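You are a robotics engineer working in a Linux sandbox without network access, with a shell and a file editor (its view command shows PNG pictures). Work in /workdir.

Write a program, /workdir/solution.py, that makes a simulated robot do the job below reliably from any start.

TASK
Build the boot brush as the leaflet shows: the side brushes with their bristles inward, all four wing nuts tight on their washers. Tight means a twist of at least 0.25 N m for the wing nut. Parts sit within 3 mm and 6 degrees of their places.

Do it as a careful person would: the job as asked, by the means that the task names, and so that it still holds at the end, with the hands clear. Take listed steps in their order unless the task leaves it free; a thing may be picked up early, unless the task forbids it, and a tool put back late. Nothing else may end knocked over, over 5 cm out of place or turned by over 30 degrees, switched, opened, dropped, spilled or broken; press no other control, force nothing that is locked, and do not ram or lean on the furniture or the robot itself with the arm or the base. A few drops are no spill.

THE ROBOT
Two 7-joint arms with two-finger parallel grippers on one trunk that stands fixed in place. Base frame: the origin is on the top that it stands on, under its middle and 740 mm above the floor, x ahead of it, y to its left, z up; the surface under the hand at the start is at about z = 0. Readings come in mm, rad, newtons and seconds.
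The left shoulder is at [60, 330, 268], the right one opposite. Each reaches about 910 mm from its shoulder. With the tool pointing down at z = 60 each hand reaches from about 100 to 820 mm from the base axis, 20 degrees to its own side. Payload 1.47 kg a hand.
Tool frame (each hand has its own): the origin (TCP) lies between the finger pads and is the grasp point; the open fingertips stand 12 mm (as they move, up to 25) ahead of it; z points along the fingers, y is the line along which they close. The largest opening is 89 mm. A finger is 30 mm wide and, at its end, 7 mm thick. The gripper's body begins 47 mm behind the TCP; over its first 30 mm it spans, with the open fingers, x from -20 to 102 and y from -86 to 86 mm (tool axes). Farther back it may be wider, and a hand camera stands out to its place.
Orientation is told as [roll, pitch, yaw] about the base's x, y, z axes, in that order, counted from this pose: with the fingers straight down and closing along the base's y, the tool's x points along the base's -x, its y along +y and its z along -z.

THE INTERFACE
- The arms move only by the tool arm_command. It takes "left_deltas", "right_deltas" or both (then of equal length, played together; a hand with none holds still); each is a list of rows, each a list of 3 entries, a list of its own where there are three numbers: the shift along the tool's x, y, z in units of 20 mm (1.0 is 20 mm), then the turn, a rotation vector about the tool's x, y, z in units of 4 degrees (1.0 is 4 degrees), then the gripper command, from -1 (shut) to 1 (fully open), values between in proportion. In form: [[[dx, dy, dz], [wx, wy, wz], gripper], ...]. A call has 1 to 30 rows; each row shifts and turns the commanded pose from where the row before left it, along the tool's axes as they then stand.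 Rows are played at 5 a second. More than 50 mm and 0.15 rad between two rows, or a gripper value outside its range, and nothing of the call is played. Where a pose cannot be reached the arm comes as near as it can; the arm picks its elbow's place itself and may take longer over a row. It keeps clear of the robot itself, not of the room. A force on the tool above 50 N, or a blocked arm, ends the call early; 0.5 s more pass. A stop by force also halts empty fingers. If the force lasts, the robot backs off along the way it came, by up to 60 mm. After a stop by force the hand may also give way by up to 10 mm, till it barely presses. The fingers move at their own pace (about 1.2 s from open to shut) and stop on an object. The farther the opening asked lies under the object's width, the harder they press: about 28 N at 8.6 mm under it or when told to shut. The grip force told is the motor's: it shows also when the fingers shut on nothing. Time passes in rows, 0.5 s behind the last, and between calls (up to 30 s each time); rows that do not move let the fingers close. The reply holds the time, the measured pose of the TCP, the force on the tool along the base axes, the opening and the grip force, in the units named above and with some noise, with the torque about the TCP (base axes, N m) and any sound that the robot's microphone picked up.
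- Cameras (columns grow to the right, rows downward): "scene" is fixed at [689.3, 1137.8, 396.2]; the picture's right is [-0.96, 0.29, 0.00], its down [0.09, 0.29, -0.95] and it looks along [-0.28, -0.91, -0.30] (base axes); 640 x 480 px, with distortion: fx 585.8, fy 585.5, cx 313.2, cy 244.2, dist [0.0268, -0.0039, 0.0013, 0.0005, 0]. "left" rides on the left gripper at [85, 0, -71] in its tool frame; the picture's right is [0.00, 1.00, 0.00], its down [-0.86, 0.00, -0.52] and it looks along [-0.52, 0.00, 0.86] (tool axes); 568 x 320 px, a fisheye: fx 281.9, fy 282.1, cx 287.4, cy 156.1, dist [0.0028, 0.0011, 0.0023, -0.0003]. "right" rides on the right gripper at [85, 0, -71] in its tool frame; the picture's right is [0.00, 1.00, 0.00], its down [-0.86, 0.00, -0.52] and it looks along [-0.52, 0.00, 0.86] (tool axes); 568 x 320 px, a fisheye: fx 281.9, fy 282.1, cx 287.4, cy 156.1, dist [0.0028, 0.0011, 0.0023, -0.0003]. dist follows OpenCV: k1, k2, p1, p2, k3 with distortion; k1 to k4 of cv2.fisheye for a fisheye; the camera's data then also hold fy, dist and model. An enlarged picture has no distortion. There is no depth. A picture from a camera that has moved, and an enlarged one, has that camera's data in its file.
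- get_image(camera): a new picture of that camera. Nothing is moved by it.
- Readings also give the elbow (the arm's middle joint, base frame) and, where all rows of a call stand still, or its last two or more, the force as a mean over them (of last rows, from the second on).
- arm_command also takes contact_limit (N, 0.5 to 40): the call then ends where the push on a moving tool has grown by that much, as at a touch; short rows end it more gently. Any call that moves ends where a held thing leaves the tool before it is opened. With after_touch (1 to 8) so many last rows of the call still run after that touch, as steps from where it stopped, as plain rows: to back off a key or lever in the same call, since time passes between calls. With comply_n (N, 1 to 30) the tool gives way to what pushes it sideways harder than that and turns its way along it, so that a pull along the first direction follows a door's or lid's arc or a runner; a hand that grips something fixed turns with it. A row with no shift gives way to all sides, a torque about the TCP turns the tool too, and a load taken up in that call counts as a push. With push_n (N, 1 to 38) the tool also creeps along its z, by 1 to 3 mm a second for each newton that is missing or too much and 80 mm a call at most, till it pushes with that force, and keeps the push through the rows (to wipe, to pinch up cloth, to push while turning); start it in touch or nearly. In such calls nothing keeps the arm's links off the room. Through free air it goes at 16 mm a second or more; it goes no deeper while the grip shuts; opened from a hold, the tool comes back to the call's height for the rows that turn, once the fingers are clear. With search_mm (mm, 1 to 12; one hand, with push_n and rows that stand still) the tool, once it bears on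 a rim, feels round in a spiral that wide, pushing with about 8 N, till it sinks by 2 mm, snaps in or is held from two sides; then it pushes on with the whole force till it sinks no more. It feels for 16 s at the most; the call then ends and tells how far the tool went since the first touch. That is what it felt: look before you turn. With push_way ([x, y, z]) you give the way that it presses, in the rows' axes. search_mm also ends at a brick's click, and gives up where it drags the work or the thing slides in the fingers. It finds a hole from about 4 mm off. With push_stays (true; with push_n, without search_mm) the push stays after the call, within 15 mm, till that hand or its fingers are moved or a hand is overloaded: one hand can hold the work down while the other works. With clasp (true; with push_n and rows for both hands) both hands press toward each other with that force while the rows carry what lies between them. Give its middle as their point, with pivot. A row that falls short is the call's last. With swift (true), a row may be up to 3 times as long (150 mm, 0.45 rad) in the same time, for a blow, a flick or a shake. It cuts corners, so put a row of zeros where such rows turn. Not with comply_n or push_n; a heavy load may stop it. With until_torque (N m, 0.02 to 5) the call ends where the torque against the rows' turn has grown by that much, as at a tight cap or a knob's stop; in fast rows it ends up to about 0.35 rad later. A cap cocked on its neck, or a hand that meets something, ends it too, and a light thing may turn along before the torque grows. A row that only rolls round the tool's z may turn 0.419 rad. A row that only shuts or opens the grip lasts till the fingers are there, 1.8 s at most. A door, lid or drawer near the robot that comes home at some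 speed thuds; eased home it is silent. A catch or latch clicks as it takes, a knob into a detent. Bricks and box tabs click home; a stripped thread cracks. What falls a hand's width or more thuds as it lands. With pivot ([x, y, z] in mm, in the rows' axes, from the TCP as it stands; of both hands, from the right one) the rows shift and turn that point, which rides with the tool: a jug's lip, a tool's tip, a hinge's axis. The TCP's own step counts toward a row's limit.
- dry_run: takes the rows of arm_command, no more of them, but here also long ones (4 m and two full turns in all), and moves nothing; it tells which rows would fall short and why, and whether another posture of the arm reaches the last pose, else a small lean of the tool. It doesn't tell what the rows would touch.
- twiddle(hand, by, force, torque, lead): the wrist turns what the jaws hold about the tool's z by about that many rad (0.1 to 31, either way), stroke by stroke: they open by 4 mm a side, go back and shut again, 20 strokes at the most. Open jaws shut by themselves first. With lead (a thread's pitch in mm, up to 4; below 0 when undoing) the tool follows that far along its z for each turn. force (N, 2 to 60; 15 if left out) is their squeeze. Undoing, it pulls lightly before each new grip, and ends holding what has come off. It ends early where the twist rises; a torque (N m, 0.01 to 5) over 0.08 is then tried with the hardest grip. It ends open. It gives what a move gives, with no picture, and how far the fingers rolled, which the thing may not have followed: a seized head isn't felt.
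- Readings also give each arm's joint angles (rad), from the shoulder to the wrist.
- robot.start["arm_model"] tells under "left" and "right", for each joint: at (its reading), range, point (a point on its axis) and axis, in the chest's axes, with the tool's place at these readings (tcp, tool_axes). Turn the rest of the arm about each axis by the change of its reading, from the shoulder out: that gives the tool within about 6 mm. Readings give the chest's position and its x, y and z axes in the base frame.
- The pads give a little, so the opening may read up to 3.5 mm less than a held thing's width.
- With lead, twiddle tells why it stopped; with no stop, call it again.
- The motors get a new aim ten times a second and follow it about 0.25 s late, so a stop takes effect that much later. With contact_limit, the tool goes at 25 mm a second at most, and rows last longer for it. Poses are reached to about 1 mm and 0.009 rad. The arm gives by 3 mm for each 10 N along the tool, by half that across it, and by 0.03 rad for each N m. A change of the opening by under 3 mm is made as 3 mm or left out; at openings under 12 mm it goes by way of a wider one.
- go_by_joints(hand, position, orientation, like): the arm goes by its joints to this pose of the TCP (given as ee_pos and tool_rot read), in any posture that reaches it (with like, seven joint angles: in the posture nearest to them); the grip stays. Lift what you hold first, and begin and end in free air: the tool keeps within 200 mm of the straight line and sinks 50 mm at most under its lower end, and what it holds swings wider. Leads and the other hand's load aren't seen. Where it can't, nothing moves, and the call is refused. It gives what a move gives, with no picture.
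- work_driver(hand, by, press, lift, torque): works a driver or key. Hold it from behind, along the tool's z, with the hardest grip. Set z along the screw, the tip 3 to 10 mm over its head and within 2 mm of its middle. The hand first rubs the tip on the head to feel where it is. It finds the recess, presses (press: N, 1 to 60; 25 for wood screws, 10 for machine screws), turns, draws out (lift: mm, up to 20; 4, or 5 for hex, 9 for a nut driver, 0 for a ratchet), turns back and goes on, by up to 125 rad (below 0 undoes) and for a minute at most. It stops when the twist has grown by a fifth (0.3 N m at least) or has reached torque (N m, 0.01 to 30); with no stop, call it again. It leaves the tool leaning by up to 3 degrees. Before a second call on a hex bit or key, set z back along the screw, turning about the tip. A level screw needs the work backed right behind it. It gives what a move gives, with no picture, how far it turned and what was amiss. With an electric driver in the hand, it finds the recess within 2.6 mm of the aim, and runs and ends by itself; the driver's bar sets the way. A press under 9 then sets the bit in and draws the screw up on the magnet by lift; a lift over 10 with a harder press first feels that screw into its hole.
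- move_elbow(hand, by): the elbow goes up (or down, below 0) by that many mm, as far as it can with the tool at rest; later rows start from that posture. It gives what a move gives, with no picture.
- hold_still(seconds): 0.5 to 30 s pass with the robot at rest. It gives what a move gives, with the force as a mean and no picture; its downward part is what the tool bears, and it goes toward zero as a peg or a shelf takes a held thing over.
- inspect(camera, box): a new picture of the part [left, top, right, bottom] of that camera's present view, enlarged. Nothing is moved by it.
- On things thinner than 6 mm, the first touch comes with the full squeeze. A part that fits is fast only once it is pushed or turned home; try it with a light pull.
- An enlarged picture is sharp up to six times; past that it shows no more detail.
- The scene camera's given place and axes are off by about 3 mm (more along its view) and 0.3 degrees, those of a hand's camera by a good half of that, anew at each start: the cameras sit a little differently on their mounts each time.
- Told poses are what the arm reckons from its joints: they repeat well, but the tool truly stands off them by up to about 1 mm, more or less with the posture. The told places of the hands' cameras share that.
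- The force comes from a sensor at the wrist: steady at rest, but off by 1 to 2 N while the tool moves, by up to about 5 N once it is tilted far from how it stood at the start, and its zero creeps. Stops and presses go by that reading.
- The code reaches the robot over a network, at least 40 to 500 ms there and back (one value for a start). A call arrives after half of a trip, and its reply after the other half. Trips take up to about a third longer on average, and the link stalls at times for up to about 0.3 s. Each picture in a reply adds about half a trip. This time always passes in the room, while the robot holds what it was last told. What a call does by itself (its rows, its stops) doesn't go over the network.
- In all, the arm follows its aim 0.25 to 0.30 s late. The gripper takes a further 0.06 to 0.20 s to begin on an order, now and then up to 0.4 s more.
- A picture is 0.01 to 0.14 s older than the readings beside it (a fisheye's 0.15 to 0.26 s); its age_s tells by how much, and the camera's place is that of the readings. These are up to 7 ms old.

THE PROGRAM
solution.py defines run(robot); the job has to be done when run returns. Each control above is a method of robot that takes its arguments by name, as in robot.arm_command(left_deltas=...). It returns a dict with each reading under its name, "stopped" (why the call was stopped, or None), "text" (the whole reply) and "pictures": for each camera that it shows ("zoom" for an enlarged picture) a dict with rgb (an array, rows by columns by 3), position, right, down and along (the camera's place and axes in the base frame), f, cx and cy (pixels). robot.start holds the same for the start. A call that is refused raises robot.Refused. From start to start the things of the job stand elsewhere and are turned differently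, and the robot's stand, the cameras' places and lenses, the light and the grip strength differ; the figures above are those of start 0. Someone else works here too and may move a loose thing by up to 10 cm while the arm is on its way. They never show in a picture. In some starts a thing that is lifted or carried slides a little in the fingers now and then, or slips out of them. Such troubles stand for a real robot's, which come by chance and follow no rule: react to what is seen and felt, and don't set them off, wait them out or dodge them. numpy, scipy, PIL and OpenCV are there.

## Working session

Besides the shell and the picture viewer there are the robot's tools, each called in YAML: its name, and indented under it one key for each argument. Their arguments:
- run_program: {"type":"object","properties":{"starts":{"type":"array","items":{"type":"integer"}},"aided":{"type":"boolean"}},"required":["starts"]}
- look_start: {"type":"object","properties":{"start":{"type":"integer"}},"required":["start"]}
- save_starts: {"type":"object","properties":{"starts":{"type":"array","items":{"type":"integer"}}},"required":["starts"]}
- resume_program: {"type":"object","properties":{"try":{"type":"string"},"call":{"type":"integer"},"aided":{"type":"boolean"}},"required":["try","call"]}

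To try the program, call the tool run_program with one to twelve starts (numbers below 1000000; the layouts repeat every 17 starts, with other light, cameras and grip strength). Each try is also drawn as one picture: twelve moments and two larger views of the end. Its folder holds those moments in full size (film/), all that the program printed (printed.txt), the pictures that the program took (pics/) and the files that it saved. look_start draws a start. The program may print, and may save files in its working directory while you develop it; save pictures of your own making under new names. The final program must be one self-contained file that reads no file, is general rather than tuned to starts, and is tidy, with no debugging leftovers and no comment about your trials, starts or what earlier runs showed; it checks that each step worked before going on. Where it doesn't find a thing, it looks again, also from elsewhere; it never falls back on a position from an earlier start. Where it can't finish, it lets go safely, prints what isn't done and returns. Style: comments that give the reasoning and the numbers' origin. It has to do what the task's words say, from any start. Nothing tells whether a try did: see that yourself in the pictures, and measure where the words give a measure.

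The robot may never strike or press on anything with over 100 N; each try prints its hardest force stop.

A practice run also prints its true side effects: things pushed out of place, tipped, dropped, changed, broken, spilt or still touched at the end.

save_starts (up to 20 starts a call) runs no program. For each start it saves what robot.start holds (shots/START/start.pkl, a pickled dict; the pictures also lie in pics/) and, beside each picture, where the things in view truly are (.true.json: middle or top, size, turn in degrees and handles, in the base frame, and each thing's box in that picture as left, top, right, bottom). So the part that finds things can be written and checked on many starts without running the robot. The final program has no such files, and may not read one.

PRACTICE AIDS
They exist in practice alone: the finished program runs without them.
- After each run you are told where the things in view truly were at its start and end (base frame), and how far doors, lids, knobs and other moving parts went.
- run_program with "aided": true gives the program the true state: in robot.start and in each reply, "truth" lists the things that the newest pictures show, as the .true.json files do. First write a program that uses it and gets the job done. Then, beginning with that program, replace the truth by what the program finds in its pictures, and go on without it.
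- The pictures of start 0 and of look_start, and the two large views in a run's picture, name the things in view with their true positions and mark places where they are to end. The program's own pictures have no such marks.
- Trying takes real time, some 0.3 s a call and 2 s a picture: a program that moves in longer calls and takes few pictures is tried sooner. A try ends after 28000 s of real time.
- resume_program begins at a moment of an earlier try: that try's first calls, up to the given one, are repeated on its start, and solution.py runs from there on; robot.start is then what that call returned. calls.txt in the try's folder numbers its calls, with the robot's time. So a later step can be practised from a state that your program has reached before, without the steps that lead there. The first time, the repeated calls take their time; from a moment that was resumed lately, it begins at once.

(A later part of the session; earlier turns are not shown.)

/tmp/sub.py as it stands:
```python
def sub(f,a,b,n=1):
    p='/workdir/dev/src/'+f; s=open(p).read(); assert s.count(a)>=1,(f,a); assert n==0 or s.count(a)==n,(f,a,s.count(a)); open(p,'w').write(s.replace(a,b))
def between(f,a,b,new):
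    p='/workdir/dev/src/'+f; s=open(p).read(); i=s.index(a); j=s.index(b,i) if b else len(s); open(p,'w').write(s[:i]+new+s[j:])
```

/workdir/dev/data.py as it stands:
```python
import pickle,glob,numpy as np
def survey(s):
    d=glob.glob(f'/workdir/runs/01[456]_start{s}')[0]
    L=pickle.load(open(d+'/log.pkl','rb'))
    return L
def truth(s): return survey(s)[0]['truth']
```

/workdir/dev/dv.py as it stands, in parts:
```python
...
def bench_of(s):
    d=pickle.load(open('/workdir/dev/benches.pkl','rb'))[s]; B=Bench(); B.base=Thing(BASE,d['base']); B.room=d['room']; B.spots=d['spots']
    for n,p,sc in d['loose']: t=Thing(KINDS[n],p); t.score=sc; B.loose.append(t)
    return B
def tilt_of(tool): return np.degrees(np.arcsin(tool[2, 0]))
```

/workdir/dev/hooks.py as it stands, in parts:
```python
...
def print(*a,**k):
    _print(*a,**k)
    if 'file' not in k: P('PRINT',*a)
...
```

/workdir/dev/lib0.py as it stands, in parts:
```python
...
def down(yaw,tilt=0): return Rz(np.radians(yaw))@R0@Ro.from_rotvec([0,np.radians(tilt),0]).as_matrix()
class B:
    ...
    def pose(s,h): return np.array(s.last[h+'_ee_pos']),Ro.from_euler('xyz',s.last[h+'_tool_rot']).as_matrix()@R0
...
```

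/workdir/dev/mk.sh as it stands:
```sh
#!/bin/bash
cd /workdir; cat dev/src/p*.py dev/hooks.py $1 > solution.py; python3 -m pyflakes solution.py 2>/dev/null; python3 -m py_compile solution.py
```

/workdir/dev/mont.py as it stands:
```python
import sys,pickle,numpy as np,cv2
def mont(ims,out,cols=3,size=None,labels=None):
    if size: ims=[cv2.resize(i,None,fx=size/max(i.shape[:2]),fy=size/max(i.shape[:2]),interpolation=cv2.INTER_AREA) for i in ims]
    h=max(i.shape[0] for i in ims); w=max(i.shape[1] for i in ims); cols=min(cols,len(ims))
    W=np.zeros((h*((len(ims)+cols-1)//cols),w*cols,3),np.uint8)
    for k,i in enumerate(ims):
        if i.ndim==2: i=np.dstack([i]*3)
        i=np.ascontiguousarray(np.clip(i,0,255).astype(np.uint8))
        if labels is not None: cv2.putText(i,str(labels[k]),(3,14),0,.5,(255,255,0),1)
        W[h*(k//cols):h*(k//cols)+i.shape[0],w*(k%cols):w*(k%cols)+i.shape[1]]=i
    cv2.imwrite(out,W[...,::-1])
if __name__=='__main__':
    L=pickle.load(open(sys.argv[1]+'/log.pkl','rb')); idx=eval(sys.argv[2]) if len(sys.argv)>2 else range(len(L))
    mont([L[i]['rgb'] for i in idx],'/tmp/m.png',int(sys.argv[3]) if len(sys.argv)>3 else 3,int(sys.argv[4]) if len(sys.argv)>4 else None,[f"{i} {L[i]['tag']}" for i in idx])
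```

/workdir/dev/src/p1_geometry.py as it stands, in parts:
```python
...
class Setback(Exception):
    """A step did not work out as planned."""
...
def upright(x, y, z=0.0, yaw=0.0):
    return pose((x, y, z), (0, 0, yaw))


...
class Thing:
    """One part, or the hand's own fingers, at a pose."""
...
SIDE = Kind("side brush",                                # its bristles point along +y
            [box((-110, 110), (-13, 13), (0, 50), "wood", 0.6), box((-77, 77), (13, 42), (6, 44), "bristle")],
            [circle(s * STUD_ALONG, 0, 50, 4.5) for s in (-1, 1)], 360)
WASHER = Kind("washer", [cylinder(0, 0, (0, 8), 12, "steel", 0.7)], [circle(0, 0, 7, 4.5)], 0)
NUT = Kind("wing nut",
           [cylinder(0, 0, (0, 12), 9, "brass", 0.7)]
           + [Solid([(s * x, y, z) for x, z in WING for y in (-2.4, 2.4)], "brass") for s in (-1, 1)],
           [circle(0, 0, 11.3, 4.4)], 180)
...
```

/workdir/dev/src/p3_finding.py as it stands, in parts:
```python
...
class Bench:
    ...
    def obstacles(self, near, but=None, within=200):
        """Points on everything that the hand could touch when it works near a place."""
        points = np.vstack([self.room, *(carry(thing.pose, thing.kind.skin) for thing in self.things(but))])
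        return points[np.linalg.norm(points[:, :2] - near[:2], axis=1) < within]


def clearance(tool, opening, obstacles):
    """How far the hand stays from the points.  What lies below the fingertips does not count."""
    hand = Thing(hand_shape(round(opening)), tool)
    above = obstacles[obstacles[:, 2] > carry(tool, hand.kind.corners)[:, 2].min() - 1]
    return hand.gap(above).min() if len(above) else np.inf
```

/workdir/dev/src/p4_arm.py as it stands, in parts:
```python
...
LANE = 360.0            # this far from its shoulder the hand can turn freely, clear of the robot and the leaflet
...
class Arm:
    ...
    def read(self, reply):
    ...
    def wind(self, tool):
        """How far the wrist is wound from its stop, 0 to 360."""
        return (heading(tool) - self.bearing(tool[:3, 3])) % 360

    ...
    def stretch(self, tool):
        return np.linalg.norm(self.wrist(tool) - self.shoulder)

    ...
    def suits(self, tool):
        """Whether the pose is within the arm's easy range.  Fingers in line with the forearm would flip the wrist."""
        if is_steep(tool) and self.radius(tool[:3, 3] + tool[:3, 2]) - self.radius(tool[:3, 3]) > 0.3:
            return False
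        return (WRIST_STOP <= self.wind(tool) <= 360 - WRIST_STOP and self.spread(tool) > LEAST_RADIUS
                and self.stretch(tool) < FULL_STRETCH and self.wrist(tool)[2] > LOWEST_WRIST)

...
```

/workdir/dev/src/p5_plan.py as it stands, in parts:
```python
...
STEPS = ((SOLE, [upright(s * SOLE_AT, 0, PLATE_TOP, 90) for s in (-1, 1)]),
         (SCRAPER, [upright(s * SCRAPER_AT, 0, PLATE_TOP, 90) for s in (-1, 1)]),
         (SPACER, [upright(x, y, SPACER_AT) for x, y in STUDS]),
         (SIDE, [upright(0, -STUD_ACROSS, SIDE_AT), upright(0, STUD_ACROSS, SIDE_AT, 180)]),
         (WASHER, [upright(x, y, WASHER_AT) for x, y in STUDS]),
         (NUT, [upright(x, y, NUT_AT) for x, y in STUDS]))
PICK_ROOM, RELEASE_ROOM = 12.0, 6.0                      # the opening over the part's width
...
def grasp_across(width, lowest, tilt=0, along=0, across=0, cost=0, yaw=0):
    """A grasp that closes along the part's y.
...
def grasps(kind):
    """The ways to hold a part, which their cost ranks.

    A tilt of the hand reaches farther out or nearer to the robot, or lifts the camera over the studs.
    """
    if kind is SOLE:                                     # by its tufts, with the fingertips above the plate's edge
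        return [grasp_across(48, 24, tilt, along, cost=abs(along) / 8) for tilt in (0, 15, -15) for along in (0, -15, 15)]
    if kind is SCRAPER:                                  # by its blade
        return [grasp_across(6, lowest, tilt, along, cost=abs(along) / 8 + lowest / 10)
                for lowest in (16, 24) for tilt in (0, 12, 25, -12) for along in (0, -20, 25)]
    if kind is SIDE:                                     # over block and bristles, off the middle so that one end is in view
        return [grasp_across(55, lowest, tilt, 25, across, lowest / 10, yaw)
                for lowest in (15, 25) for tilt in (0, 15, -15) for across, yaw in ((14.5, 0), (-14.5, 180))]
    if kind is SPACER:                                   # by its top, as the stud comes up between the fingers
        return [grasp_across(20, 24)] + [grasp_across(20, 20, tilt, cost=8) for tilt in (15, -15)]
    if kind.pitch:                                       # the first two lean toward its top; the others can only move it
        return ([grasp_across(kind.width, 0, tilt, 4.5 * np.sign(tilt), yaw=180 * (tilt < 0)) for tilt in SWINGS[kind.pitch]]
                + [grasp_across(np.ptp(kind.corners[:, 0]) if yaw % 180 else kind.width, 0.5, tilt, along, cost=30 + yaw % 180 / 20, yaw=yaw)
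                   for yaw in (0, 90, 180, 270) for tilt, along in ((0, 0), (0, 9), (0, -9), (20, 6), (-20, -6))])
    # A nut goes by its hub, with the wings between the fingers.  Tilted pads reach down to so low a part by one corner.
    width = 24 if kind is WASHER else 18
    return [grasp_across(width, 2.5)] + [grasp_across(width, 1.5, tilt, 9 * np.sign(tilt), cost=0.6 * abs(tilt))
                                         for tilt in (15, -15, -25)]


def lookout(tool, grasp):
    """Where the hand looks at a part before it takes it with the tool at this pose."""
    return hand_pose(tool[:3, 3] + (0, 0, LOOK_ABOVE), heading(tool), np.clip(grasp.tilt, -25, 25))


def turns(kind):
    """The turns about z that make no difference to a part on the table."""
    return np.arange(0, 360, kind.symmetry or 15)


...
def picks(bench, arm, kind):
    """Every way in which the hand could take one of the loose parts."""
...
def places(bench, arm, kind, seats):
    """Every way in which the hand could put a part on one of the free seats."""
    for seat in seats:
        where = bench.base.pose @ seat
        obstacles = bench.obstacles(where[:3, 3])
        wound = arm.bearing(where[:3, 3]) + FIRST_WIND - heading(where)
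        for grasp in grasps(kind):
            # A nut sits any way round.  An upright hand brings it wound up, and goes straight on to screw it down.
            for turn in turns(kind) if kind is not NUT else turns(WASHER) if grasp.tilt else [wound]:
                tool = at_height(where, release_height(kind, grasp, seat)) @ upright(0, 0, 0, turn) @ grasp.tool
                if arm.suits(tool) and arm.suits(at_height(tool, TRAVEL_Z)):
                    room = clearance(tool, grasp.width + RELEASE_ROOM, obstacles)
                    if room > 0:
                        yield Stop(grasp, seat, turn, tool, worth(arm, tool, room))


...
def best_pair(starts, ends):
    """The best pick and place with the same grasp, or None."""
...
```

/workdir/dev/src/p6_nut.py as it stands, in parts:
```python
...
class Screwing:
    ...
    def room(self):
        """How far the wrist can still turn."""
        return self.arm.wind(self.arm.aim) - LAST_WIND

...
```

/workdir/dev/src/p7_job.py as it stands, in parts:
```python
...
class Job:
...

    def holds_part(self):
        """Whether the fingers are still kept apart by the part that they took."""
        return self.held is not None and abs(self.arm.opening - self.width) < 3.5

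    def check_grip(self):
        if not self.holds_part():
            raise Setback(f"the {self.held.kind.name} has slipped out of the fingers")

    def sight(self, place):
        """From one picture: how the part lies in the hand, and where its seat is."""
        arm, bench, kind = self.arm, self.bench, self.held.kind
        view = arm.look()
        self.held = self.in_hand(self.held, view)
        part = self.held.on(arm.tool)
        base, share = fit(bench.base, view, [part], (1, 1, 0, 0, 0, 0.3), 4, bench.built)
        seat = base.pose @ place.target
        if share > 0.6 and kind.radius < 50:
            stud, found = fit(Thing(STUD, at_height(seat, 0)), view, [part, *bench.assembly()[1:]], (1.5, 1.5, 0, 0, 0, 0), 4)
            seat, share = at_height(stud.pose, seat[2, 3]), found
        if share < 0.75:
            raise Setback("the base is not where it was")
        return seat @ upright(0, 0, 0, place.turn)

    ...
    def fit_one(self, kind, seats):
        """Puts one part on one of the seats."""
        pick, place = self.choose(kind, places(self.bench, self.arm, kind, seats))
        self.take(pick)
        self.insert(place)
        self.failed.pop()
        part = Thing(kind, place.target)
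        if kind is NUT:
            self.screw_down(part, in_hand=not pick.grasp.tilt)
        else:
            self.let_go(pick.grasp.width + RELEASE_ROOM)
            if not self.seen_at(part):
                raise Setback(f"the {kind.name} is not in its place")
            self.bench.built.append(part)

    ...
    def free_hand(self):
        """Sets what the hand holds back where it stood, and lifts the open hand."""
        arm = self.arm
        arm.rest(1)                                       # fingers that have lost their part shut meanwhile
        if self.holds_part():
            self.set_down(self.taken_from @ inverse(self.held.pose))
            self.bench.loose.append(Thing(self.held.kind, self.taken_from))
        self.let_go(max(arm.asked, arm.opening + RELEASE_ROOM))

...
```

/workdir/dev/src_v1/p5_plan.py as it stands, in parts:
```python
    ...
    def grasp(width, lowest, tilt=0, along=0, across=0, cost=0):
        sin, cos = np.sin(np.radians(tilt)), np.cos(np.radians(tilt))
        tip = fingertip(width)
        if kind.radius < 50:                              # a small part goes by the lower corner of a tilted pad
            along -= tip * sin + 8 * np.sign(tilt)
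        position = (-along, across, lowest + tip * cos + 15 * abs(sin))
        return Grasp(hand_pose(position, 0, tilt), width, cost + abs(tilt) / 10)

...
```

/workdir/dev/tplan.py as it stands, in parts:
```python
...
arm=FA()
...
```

run_program:
  starts: [0,3,6,9,10,12,14,16]

```text
start 0: the program ran to its end; ended at 171 s after 461 calls; force stops 0; side effects: none; picture: runs/033_start0/film.png
truly, at the start (base frame, mm): boot brush base middle [407.0, 230.0, 66.0], turned -135.0 degrees; sole brush middle [540.0, 398.0, 22.0], turned -136.0 degrees; mud scraper middle [571.0, 452.0, 20.0], turned -132.0 degrees; side brush middle [701.0, 326.0, 25.0], turned 46.0 degrees; sole brush middle [249.0, 109.0, 22.0], turned -129.0 degrees; mud scraper middle [117.0, 125.0, 20.0], turned -133.0 degrees; side brush middle [317.0, -91.0, 25.0], turned 41.0 degrees; green spacer middle [587.0, 189.0, 18.0], turned -129.0 degrees; thick washer middle [506.0, 547.0, 4.0], turned -132.0 degrees; green spacer middle [626.0, 331.0, 18.0], turned -157.0 degrees; thick washer middle [606.0, 528.0, 4.0], turned -127.0 degrees; green spacer middle [435.0, 40.0, 18.0], turned -122.0 degrees; thick washer middle [107.0, 50.0, 4.0], turned -125.0 degrees; green spacer middle [281.0, -5.0, 18.0], turned -111.0 degrees; thick washer middle [145.0, 172.0, 4.0], turned -157.0 degrees; wing nut middle [708.0, 455.0, 11.0], turned -122.0 degrees
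truly, at the end (base frame, mm): boot brush base middle [407.0, 230.0, 66.0], turned -135.0 degrees; sole brush middle [540.0, 398.0, 22.0], turned -136.0 degrees; mud scraper middle [571.0, 452.0, 20.0], turned -132.0 degrees; side brush middle [701.0, 326.0, 25.0], turned 46.0 degrees; sole brush middle [249.0, 109.0, 22.0], turned -129.0 degrees; mud scraper middle [117.0, 125.0, 20.0], turned -133.0 degrees; side brush middle [317.0, -91.0, 25.0], turned 41.0 degrees; green spacer middle [587.0, 189.0, 18.0], turned -129.0 degrees; thick washer middle [506.0, 547.0, 4.0], turned -132.0 degrees; green spacer middle [626.0, 331.0, 18.0], turned -157.0 degrees; thick washer middle [606.0, 528.0, 4.0], turned -127.0 degrees; green spacer middle [435.0, 40.0, 18.0], turned -122.0 degrees; thick washer middle [107.0, 50.0, 4.0], turned -125.0 degrees; green spacer middle [281.0, -5.0, 18.0], turned -111.0 degrees; thick washer middle [145.0, 172.0, 4.0], turned -157.0 degrees; wing nut middle [708.0, 455.0, 11.0], turned -122.0 degrees
samples 110 fails 2
The boot brush is built and its wing nuts are tight.

start 3: the program ran to its end; ended at 156 s after 443 calls; force stops 0; side effects: none; picture: runs/033_start3/film.png
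truly, at the start (base frame, mm): boot brush base middle [407.0, 230.0, 66.0], turned -135.0 degrees; sole brush middle [501.0, 408.0, 22.0], turned -141.0 degrees; mud scraper middle [528.0, 499.0, 20.0], turned -124.0 degrees; side brush middle [690.0, 314.0, 25.0], turned 45.0 degrees; sole brush middle [240.0, 109.0, 22.0], turned -142.0 degrees; mud scraper middle [187.0, 48.0, 20.0], turned -135.0 degrees; side brush middle [288.0, -78.0, 25.0], turned 46.0 degrees; green spacer middle [588.0, 333.0, 18.0], turned -137.0 degrees; thick washer middle [489.0, 597.0, 4.0], turned -131.0 degrees; green spacer middle [609.0, 366.0, 18.0], turned -136.0 degrees; thick washer middle [571.0, 545.0, 4.0], turned -130.0 degrees; green spacer middle [338.0, 59.0, 18.0], turned -147.0 degrees; thick washer middle [124.0, 184.0, 4.0], turned -138.0 degrees; green spacer middle [413.0, 34.0, 18.0], turned -132.0 degrees; thick washer middle [97.0, 17.0, 4.0], turned -130.0 degrees; wing nut middle [601.0, 432.0, 11.0], turned -142.0 degrees
truly, at the end (base frame, mm): boot brush base middle [407.0, 230.0, 66.0], turned -135.0 degrees; sole brush middle [501.0, 408.0, 22.0], turned -141.0 degrees; mud scraper middle [528.0, 499.0, 20.0], turned -124.0 degrees; side brush middle [690.0, 314.0, 25.0], turned 45.0 degrees; sole brush middle [240.0, 109.0, 22.0], turned -142.0 degrees; mud scraper middle [187.0, 48.0, 20.0], turned -135.0 degrees; side brush middle [288.0, -78.0, 25.0], turned 46.0 degrees; green spacer middle [588.0, 333.0, 18.0], turned -137.0 degrees; thick washer middle [489.0, 597.0, 4.0], turned -131.0 degrees; green spacer middle [609.0, 366.0, 18.0], turned -136.0 degrees; thick washer middle [571.0, 545.0, 4.0], turned -130.0 degrees; green spacer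 middle [338.0, 59.0, 18.0], turned -147.0 degrees; thick washer middle [124.0, 184.0, 4.0], turned -138.0 degrees; green spacer middle [413.0, 34.0, 18.0], turned -132.0 degrees; thick washer middle [97.0, 17.0, 4.0], turned -130.0 degrees; wing nut middle [601.0, 432.0, 11.0], turned -142.0 degrees
samples 110 fails 4
The boot brush is built and its wing nuts are tight.

start 6: the program ran to its end; ended at 149 s after 509 calls; force stops 0; side effects: none; picture: runs/033_start6/film.png
truly, at the start (base frame, mm): boot brush base middle [373.0, 255.0, 66.0], turned -131.0 degrees; sole brush middle [504.0, 412.0, 22.0], turned -140.0 degrees; mud scraper middle [541.0, 484.0, 20.0], turned -137.0 degrees; side brush middle [734.0, 287.0, 25.0], turned 37.0 degrees; sole brush middle [237.0, 111.0, 22.0], turned -130.0 degrees; mud scraper middle [156.0, 90.0, 20.0], turned -135.0 degrees; side brush middle [375.0, -28.0, 25.0], turned 52.0 degrees; green spacer middle [559.0, 221.0, 18.0], turned -119.0 degrees; thick washer middle [463.0, 580.0, 4.0], turned -148.0 degrees; green spacer middle [626.0, 301.0, 18.0], turned -145.0 degrees; thick washer middle [531.0, 558.0, 4.0], turned -118.0 degrees; green spacer middle [341.0, 43.0, 18.0], turned -140.0 degrees; thick washer middle [45.0, 121.0, 4.0], turned -112.0 degrees; green spacer middle [299.0, 23.0, 18.0], turned -127.0 degrees; thick washer middle [157.0, -34.0, 4.0], turned -130.0 degrees; wing nut middle [657.0, 439.0, 11.0], turned -150.0 degrees
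truly, at the end (base frame, mm): boot brush base middle [373.0, 255.0, 66.0], turned -131.0 degrees; sole brush middle [504.0, 412.0, 22.0], turned -140.0 degrees; mud scraper middle [541.0, 484.0, 20.0], turned -137.0 degrees; side brush middle [734.0, 287.0, 25.0], turned 37.0 degrees; sole brush middle [237.0, 111.0, 22.0], turned -130.0 degrees; mud scraper middle [156.0, 90.0, 20.0], turned -135.0 degrees; side brush middle [375.0, -28.0, 25.0], turned 52.0 degrees; green spacer middle [559.0, 221.0, 18.0], turned -119.0 degrees; thick washer middle [463.0, 580.0, 4.0], turned -148.0 degrees; green spacer middle [626.0, 301.0, 18.0], turned -145.0 degrees; thick washer middle [531.0, 558.0, 4.0], turned -118.0 degrees; green spacer middle [341.0, 43.0, 18.0], turned -140.0 degrees; thick washer middle [45.0, 121.0, 4.0], turned -112.0 degrees; green spacer middle [299.0, 23.0, 18.0], turned -127.0 degrees; thick washer middle [157.0, -34.0, 4.0], turned -130.0 degrees; wing nut middle [657.0, 439.0, 11.0], turned -150.0 degrees
samples 110 fails 6
The boot brush is built and its wing nuts are tight.

start 9: the program ran to its end; ended at 175 s after 431 calls; force stops 0; side effects: none; picture: runs/033_start9/film.png
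truly, at the start (base frame, mm): boot brush base middle [393.0, 238.0, 66.0], turned -134.0 degrees; sole brush middle [507.0, 414.0, 22.0], turned -129.0 degrees; mud scraper middle [583.0, 442.0, 20.0], turned -131.0 degrees; side brush middle [733.0, 289.0, 25.0], turned 50.0 degrees; sole brush middle [182.0, 194.0, 22.0], turned -136.0 degrees; mud scraper middle [142.0, 120.0, 20.0], turned -138.0 degrees; side brush middle [322.0, -53.0, 25.0], turned 45.0 degrees; green spacer middle [615.0, 300.0, 18.0], turned -110.0 degrees; thick washer middle [620.0, 555.0, 4.0], turned -103.0 degrees; green spacer middle [653.0, 345.0, 18.0], turned -132.0 degrees; thick washer middle [513.0, 506.0, 4.0], turned -136.0 degrees; green spacer middle [302.0, 77.0, 18.0], turned -136.0 degrees; thick washer middle [25.0, 166.0, 4.0], turned -143.0 degrees; green spacer middle [232.0, 58.0, 18.0], turned -109.0 degrees; thick washer middle [74.0, 48.0, 4.0], turned -136.0 degrees; wing nut middle [651.0, 470.0, 11.0], turned -127.0 degrees
truly, at the end (base frame, mm): boot brush base middle [393.0, 238.0, 66.0], turned -134.0 degrees; sole brush middle [507.0, 414.0, 22.0], turned -129.0 degrees; mud scraper middle [583.0, 442.0, 20.0], turned -131.0 degrees; side brush middle [733.0, 289.0, 25.0], turned 50.0 degrees; sole brush middle [182.0, 194.0, 22.0], turned -136.0 degrees; mud scraper middle [142.0, 120.0, 20.0], turned -138.0 degrees; side brush middle [322.0, -53.0, 25.0], turned 45.0 degrees; green spacer middle [615.0, 300.0, 18.0], turned -110.0 degrees; thick washer middle [620.0, 555.0, 4.0], turned -103.0 degrees; green spacer middle [653.0, 345.0, 18.0], turned -132.0 degrees; thick washer middle [513.0, 506.0, 4.0], turned -136.0 degrees; green spacer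 middle [302.0, 77.0, 18.0], turned -136.0 degrees; thick washer middle [25.0, 166.0, 4.0], turned -143.0 degrees; green spacer middle [232.0, 58.0, 18.0], turned -109.0 degrees; thick washer middle [74.0, 48.0, 4.0], turned -136.0 degrees; wing nut middle [651.0, 470.0, 11.0], turned -127.0 degrees
samples 110 fails 2
The boot brush is built and its wing nuts are tight.

start 10: the program ran to its end; ended at 199 s after 391 calls; force stops 0; side effects: none; picture: runs/033_start10/film.png
truly, at the start (base frame, mm): boot brush base middle [382.0, 253.0, 66.0], turned -126.0 degrees; sole brush middle [526.0, 401.0, 22.0], turned -130.0 degrees; mud scraper middle [578.0, 445.0, 20.0], turned -135.0 degrees; side brush middle [743.0, 303.0, 25.0], turned 57.0 degrees; sole brush middle [241.0, 117.0, 22.0], turned -137.0 degrees; mud scraper middle [139.0, 102.0, 20.0], turned -133.0 degrees; side brush middle [322.0, -53.0, 25.0], turned 45.0 degrees; green spacer middle [617.0, 313.0, 18.0], turned -126.0 degrees; thick washer middle [482.0, 549.0, 4.0], turned -142.0 degrees; green spacer middle [627.0, 219.0, 18.0], turned -127.0 degrees; thick washer middle [582.0, 535.0, 4.0], turned -112.0 degrees; green spacer middle [335.0, 41.0, 18.0], turned -120.0 degrees; thick washer middle [35.0, 149.0, 4.0], turned -97.0 degrees; green spacer middle [307.0, 9.0, 18.0], turned -136.0 degrees; thick washer middle [236.0, 34.0, 4.0], turned -126.0 degrees; wing nut middle [716.0, 385.0, 11.0], turned -145.0 degrees
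truly, at the end (base frame, mm): boot brush base middle [382.0, 253.0, 66.0], turned -126.0 degrees; sole brush middle [526.0, 401.0, 22.0], turned -130.0 degrees; mud scraper middle [578.0, 445.0, 20.0], turned -135.0 degrees; side brush middle [743.0, 303.0, 25.0], turned 57.0 degrees; sole brush middle [241.0, 117.0, 22.0], turned -137.0 degrees; mud scraper middle [139.0, 102.0, 20.0], turned -133.0 degrees; side brush middle [322.0, -53.0, 25.0], turned 45.0 degrees; green spacer middle [617.0, 313.0, 18.0], turned -126.0 degrees; thick washer middle [482.0, 549.0, 4.0], turned -142.0 degrees; green spacer middle [627.0, 219.0, 18.0], turned -127.0 degrees; thick washer middle [582.0, 535.0, 4.0], turned -112.0 degrees; green spacer middle [335.0, 41.0, 18.0], turned -120.0 degrees; thick washer middle [35.0, 149.0, 4.0], turned -97.0 degrees; green spacer middle [307.0, 9.0, 18.0], turned -136.0 degrees; thick washer middle [236.0, 34.0, 4.0], turned -126.0 degrees; wing nut middle [716.0, 385.0, 11.0], turned -145.0 degrees
samples 110 fails 4
The boot brush is built and its wing nuts are tight.

start 12: the program ran to its end; ended at 137 s after 448 calls; force stops 0; side effects: none; picture: runs/033_start12/film.png
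truly, at the start (base frame, mm): boot brush base middle [395.0, 249.0, 66.0], turned -139.0 degrees; sole brush middle [507.0, 423.0, 22.0], turned -130.0 degrees; mud scraper middle [586.0, 449.0, 20.0], turned -136.0 degrees; side brush middle [690.0, 314.0, 25.0], turned 45.0 degrees; sole brush middle [194.0, 167.0, 22.0], turned -139.0 degrees; mud scraper middle [184.0, 62.0, 20.0], turned -137.0 degrees; side brush middle [372.0, -86.0, 25.0], turned 72.0 degrees; green spacer middle [595.0, 202.0, 18.0], turned -101.0 degrees; thick washer middle [494.0, 554.0, 4.0], turned -116.0 degrees; green spacer middle [607.0, 341.0, 18.0], turned -115.0 degrees; thick washer middle [625.0, 509.0, 4.0], turned -146.0 degrees; green spacer middle [284.0, 73.0, 18.0], turned -162.0 degrees; thick washer middle [70.0, 165.0, 4.0], turned -105.0 degrees; green spacer middle [319.0, 42.0, 18.0], turned -107.0 degrees; thick washer middle [102.0, 20.0, 4.0], turned -138.0 degrees; wing nut middle [691.0, 467.0, 11.0], turned -145.0 degrees
truly, at the end (base frame, mm): boot brush base middle [395.0, 249.0, 66.0], turned -139.0 degrees; sole brush middle [507.0, 423.0, 22.0], turned -130.0 degrees; mud scraper middle [586.0, 449.0, 20.0], turned -136.0 degrees; side brush middle [690.0, 314.0, 25.0], turned 45.0 degrees; sole brush middle [194.0, 167.0, 22.0], turned -139.0 degrees; mud scraper middle [184.0, 62.0, 20.0], turned -137.0 degrees; side brush middle [372.0, -86.0, 25.0], turned 72.0 degrees; green spacer middle [595.0, 202.0, 18.0], turned -101.0 degrees; thick washer middle [494.0, 554.0, 4.0], turned -116.0 degrees; green spacer middle [607.0, 341.0, 18.0], turned -115.0 degrees; thick washer middle [625.0, 509.0, 4.0], turned -146.0 degrees; green spacer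 middle [284.0, 73.0, 18.0], turned -162.0 degrees; thick washer middle [70.0, 165.0, 4.0], turned -105.0 degrees; green spacer middle [319.0, 42.0, 18.0], turned -107.0 degrees; thick washer middle [102.0, 20.0, 4.0], turned -138.0 degrees; wing nut middle [691.0, 467.0, 11.0], turned -145.0 degrees
samples 110 fails 0
The boot brush is built and its wing nuts are tight.

start 14: the program ran to its end; ended at 150 s after 496 calls; force stops 0; side effects: none; picture: runs/033_start14/film.png
truly, at the start (base frame, mm): boot brush base middle [383.0, 257.0, 66.0], turned -136.0 degrees; sole brush middle [464.0, 461.0, 22.0], turned -136.0 degrees; mud scraper middle [562.0, 461.0, 20.0], turned -129.0 degrees; side brush middle [679.0, 314.0, 25.0], turned 45.0 degrees; sole brush middle [204.0, 167.0, 22.0], turned -144.0 degrees; mud scraper middle [178.0, 76.0, 20.0], turned -132.0 degrees; side brush middle [382.0, 10.0, 25.0], turned 43.0 degrees; green spacer middle [552.0, 376.0, 18.0], turned -130.0 degrees; thick washer middle [507.0, 602.0, 4.0], turned -150.0 degrees; green spacer middle [613.0, 336.0, 18.0], turned -118.0 degrees; thick washer middle [600.0, 520.0, 4.0], turned -108.0 degrees; green spacer middle [257.0, 74.0, 18.0], turned -121.0 degrees; thick washer middle [41.0, 123.0, 4.0], turned -128.0 degrees; green spacer middle [284.0, 107.0, 18.0], turned -123.0 degrees; thick washer middle [285.0, 28.0, 4.0], turned -144.0 degrees; wing nut middle [721.0, 450.0, 11.0], turned -143.0 degrees
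truly, at the end (base frame, mm): boot brush base middle [383.0, 257.0, 66.0], turned -136.0 degrees; sole brush middle [464.0, 461.0, 22.0], turned -136.0 degrees; mud scraper middle [562.0, 461.0, 20.0], turned -129.0 degrees; side brush middle [679.0, 314.0, 25.0], turned 45.0 degrees; sole brush middle [204.0, 167.0, 22.0], turned -144.0 degrees; mud scraper middle [178.0, 76.0, 20.0], turned -132.0 degrees; side brush middle [382.0, 10.0, 25.0], turned 43.0 degrees; green spacer middle [552.0, 376.0, 18.0], turned -130.0 degrees; thick washer middle [507.0, 602.0, 4.0], turned -150.0 degrees; green spacer middle [613.0, 336.0, 18.0], turned -118.0 degrees; thick washer middle [600.0, 520.0, 4.0], turned -108.0 degrees; green spacer middle [257.0, 74.0, 18.0], turned -121.0 degrees; thick washer middle [41.0, 123.0, 4.0], turned -128.0 degrees; green spacer middle [284.0, 107.0, 18.0], turned -123.0 degrees; thick washer middle [285.0, 28.0, 4.0], turned -144.0 degrees; wing nut middle [721.0, 450.0, 11.0], turned -143.0 degrees
samples 110 fails 2
The boot brush is built and its wing nuts are tight.

start 16: the program ran to its end; ended at 215 s after 431 calls; force stops 0; side effects: none; picture: runs/033_start16/film.png
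truly, at the start (base frame, mm): boot brush base middle [407.0, 230.0, 66.0], turned -135.0 degrees; sole brush middle [498.0, 430.0, 22.0], turned -127.0 degrees; mud scraper middle [529.0, 498.0, 20.0], turned -139.0 degrees; side brush middle [689.0, 320.0, 25.0], turned 49.0 degrees; sole brush middle [188.0, 164.0, 22.0], turned -144.0 degrees; mud scraper middle [180.0, 68.0, 20.0], turned -128.0 degrees; side brush middle [379.0, -114.0, 25.0], turned 80.0 degrees; green spacer middle [588.0, 200.0, 18.0], turned -139.0 degrees; thick washer middle [572.0, 544.0, 4.0], turned -160.0 degrees; green spacer middle [597.0, 380.0, 18.0], turned -140.0 degrees; thick washer middle [533.0, 587.0, 4.0], turned -105.0 degrees; green spacer middle [253.0, 92.0, 18.0], turned -108.0 degrees; thick washer middle [77.0, 124.0, 4.0], turned -169.0 degrees; green spacer middle [320.0, 7.0, 18.0], turned -116.0 degrees; thick washer middle [133.0, 32.0, 4.0], turned -111.0 degrees; wing nut middle [709.0, 462.0, 11.0], turned -136.0 degrees
truly, at the end (base frame, mm): boot brush base middle [407.0, 230.0, 66.0], turned -135.0 degrees; sole brush middle [498.0, 430.0, 22.0], turned -127.0 degrees; mud scraper middle [529.0, 498.0, 20.0], turned -139.0 degrees; side brush middle [689.0, 320.0, 25.0], turned 49.0 degrees; sole brush middle [188.0, 164.0, 22.0], turned -144.0 degrees; mud scraper middle [180.0, 68.0, 20.0], turned -128.0 degrees; side brush middle [379.0, -114.0, 25.0], turned 80.0 degrees; green spacer middle [588.0, 200.0, 18.0], turned -139.0 degrees; thick washer middle [572.0, 544.0, 4.0], turned -160.0 degrees; green spacer middle [597.0, 380.0, 18.0], turned -140.0 degrees; thick washer middle [533.0, 587.0, 4.0], turned -105.0 degrees; green spacer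 middle [253.0, 92.0, 18.0], turned -108.0 degrees; thick washer middle [77.0, 124.0, 4.0], turned -169.0 degrees; green spacer middle [320.0, 7.0, 18.0], turned -116.0 degrees; thick washer middle [133.0, 32.0, 4.0], turned -111.0 degrees; wing nut middle [709.0, 462.0, 11.0], turned -136.0 degrees
samples 110 fails 4
The boot brush is built and its wing nuts are tight.
```

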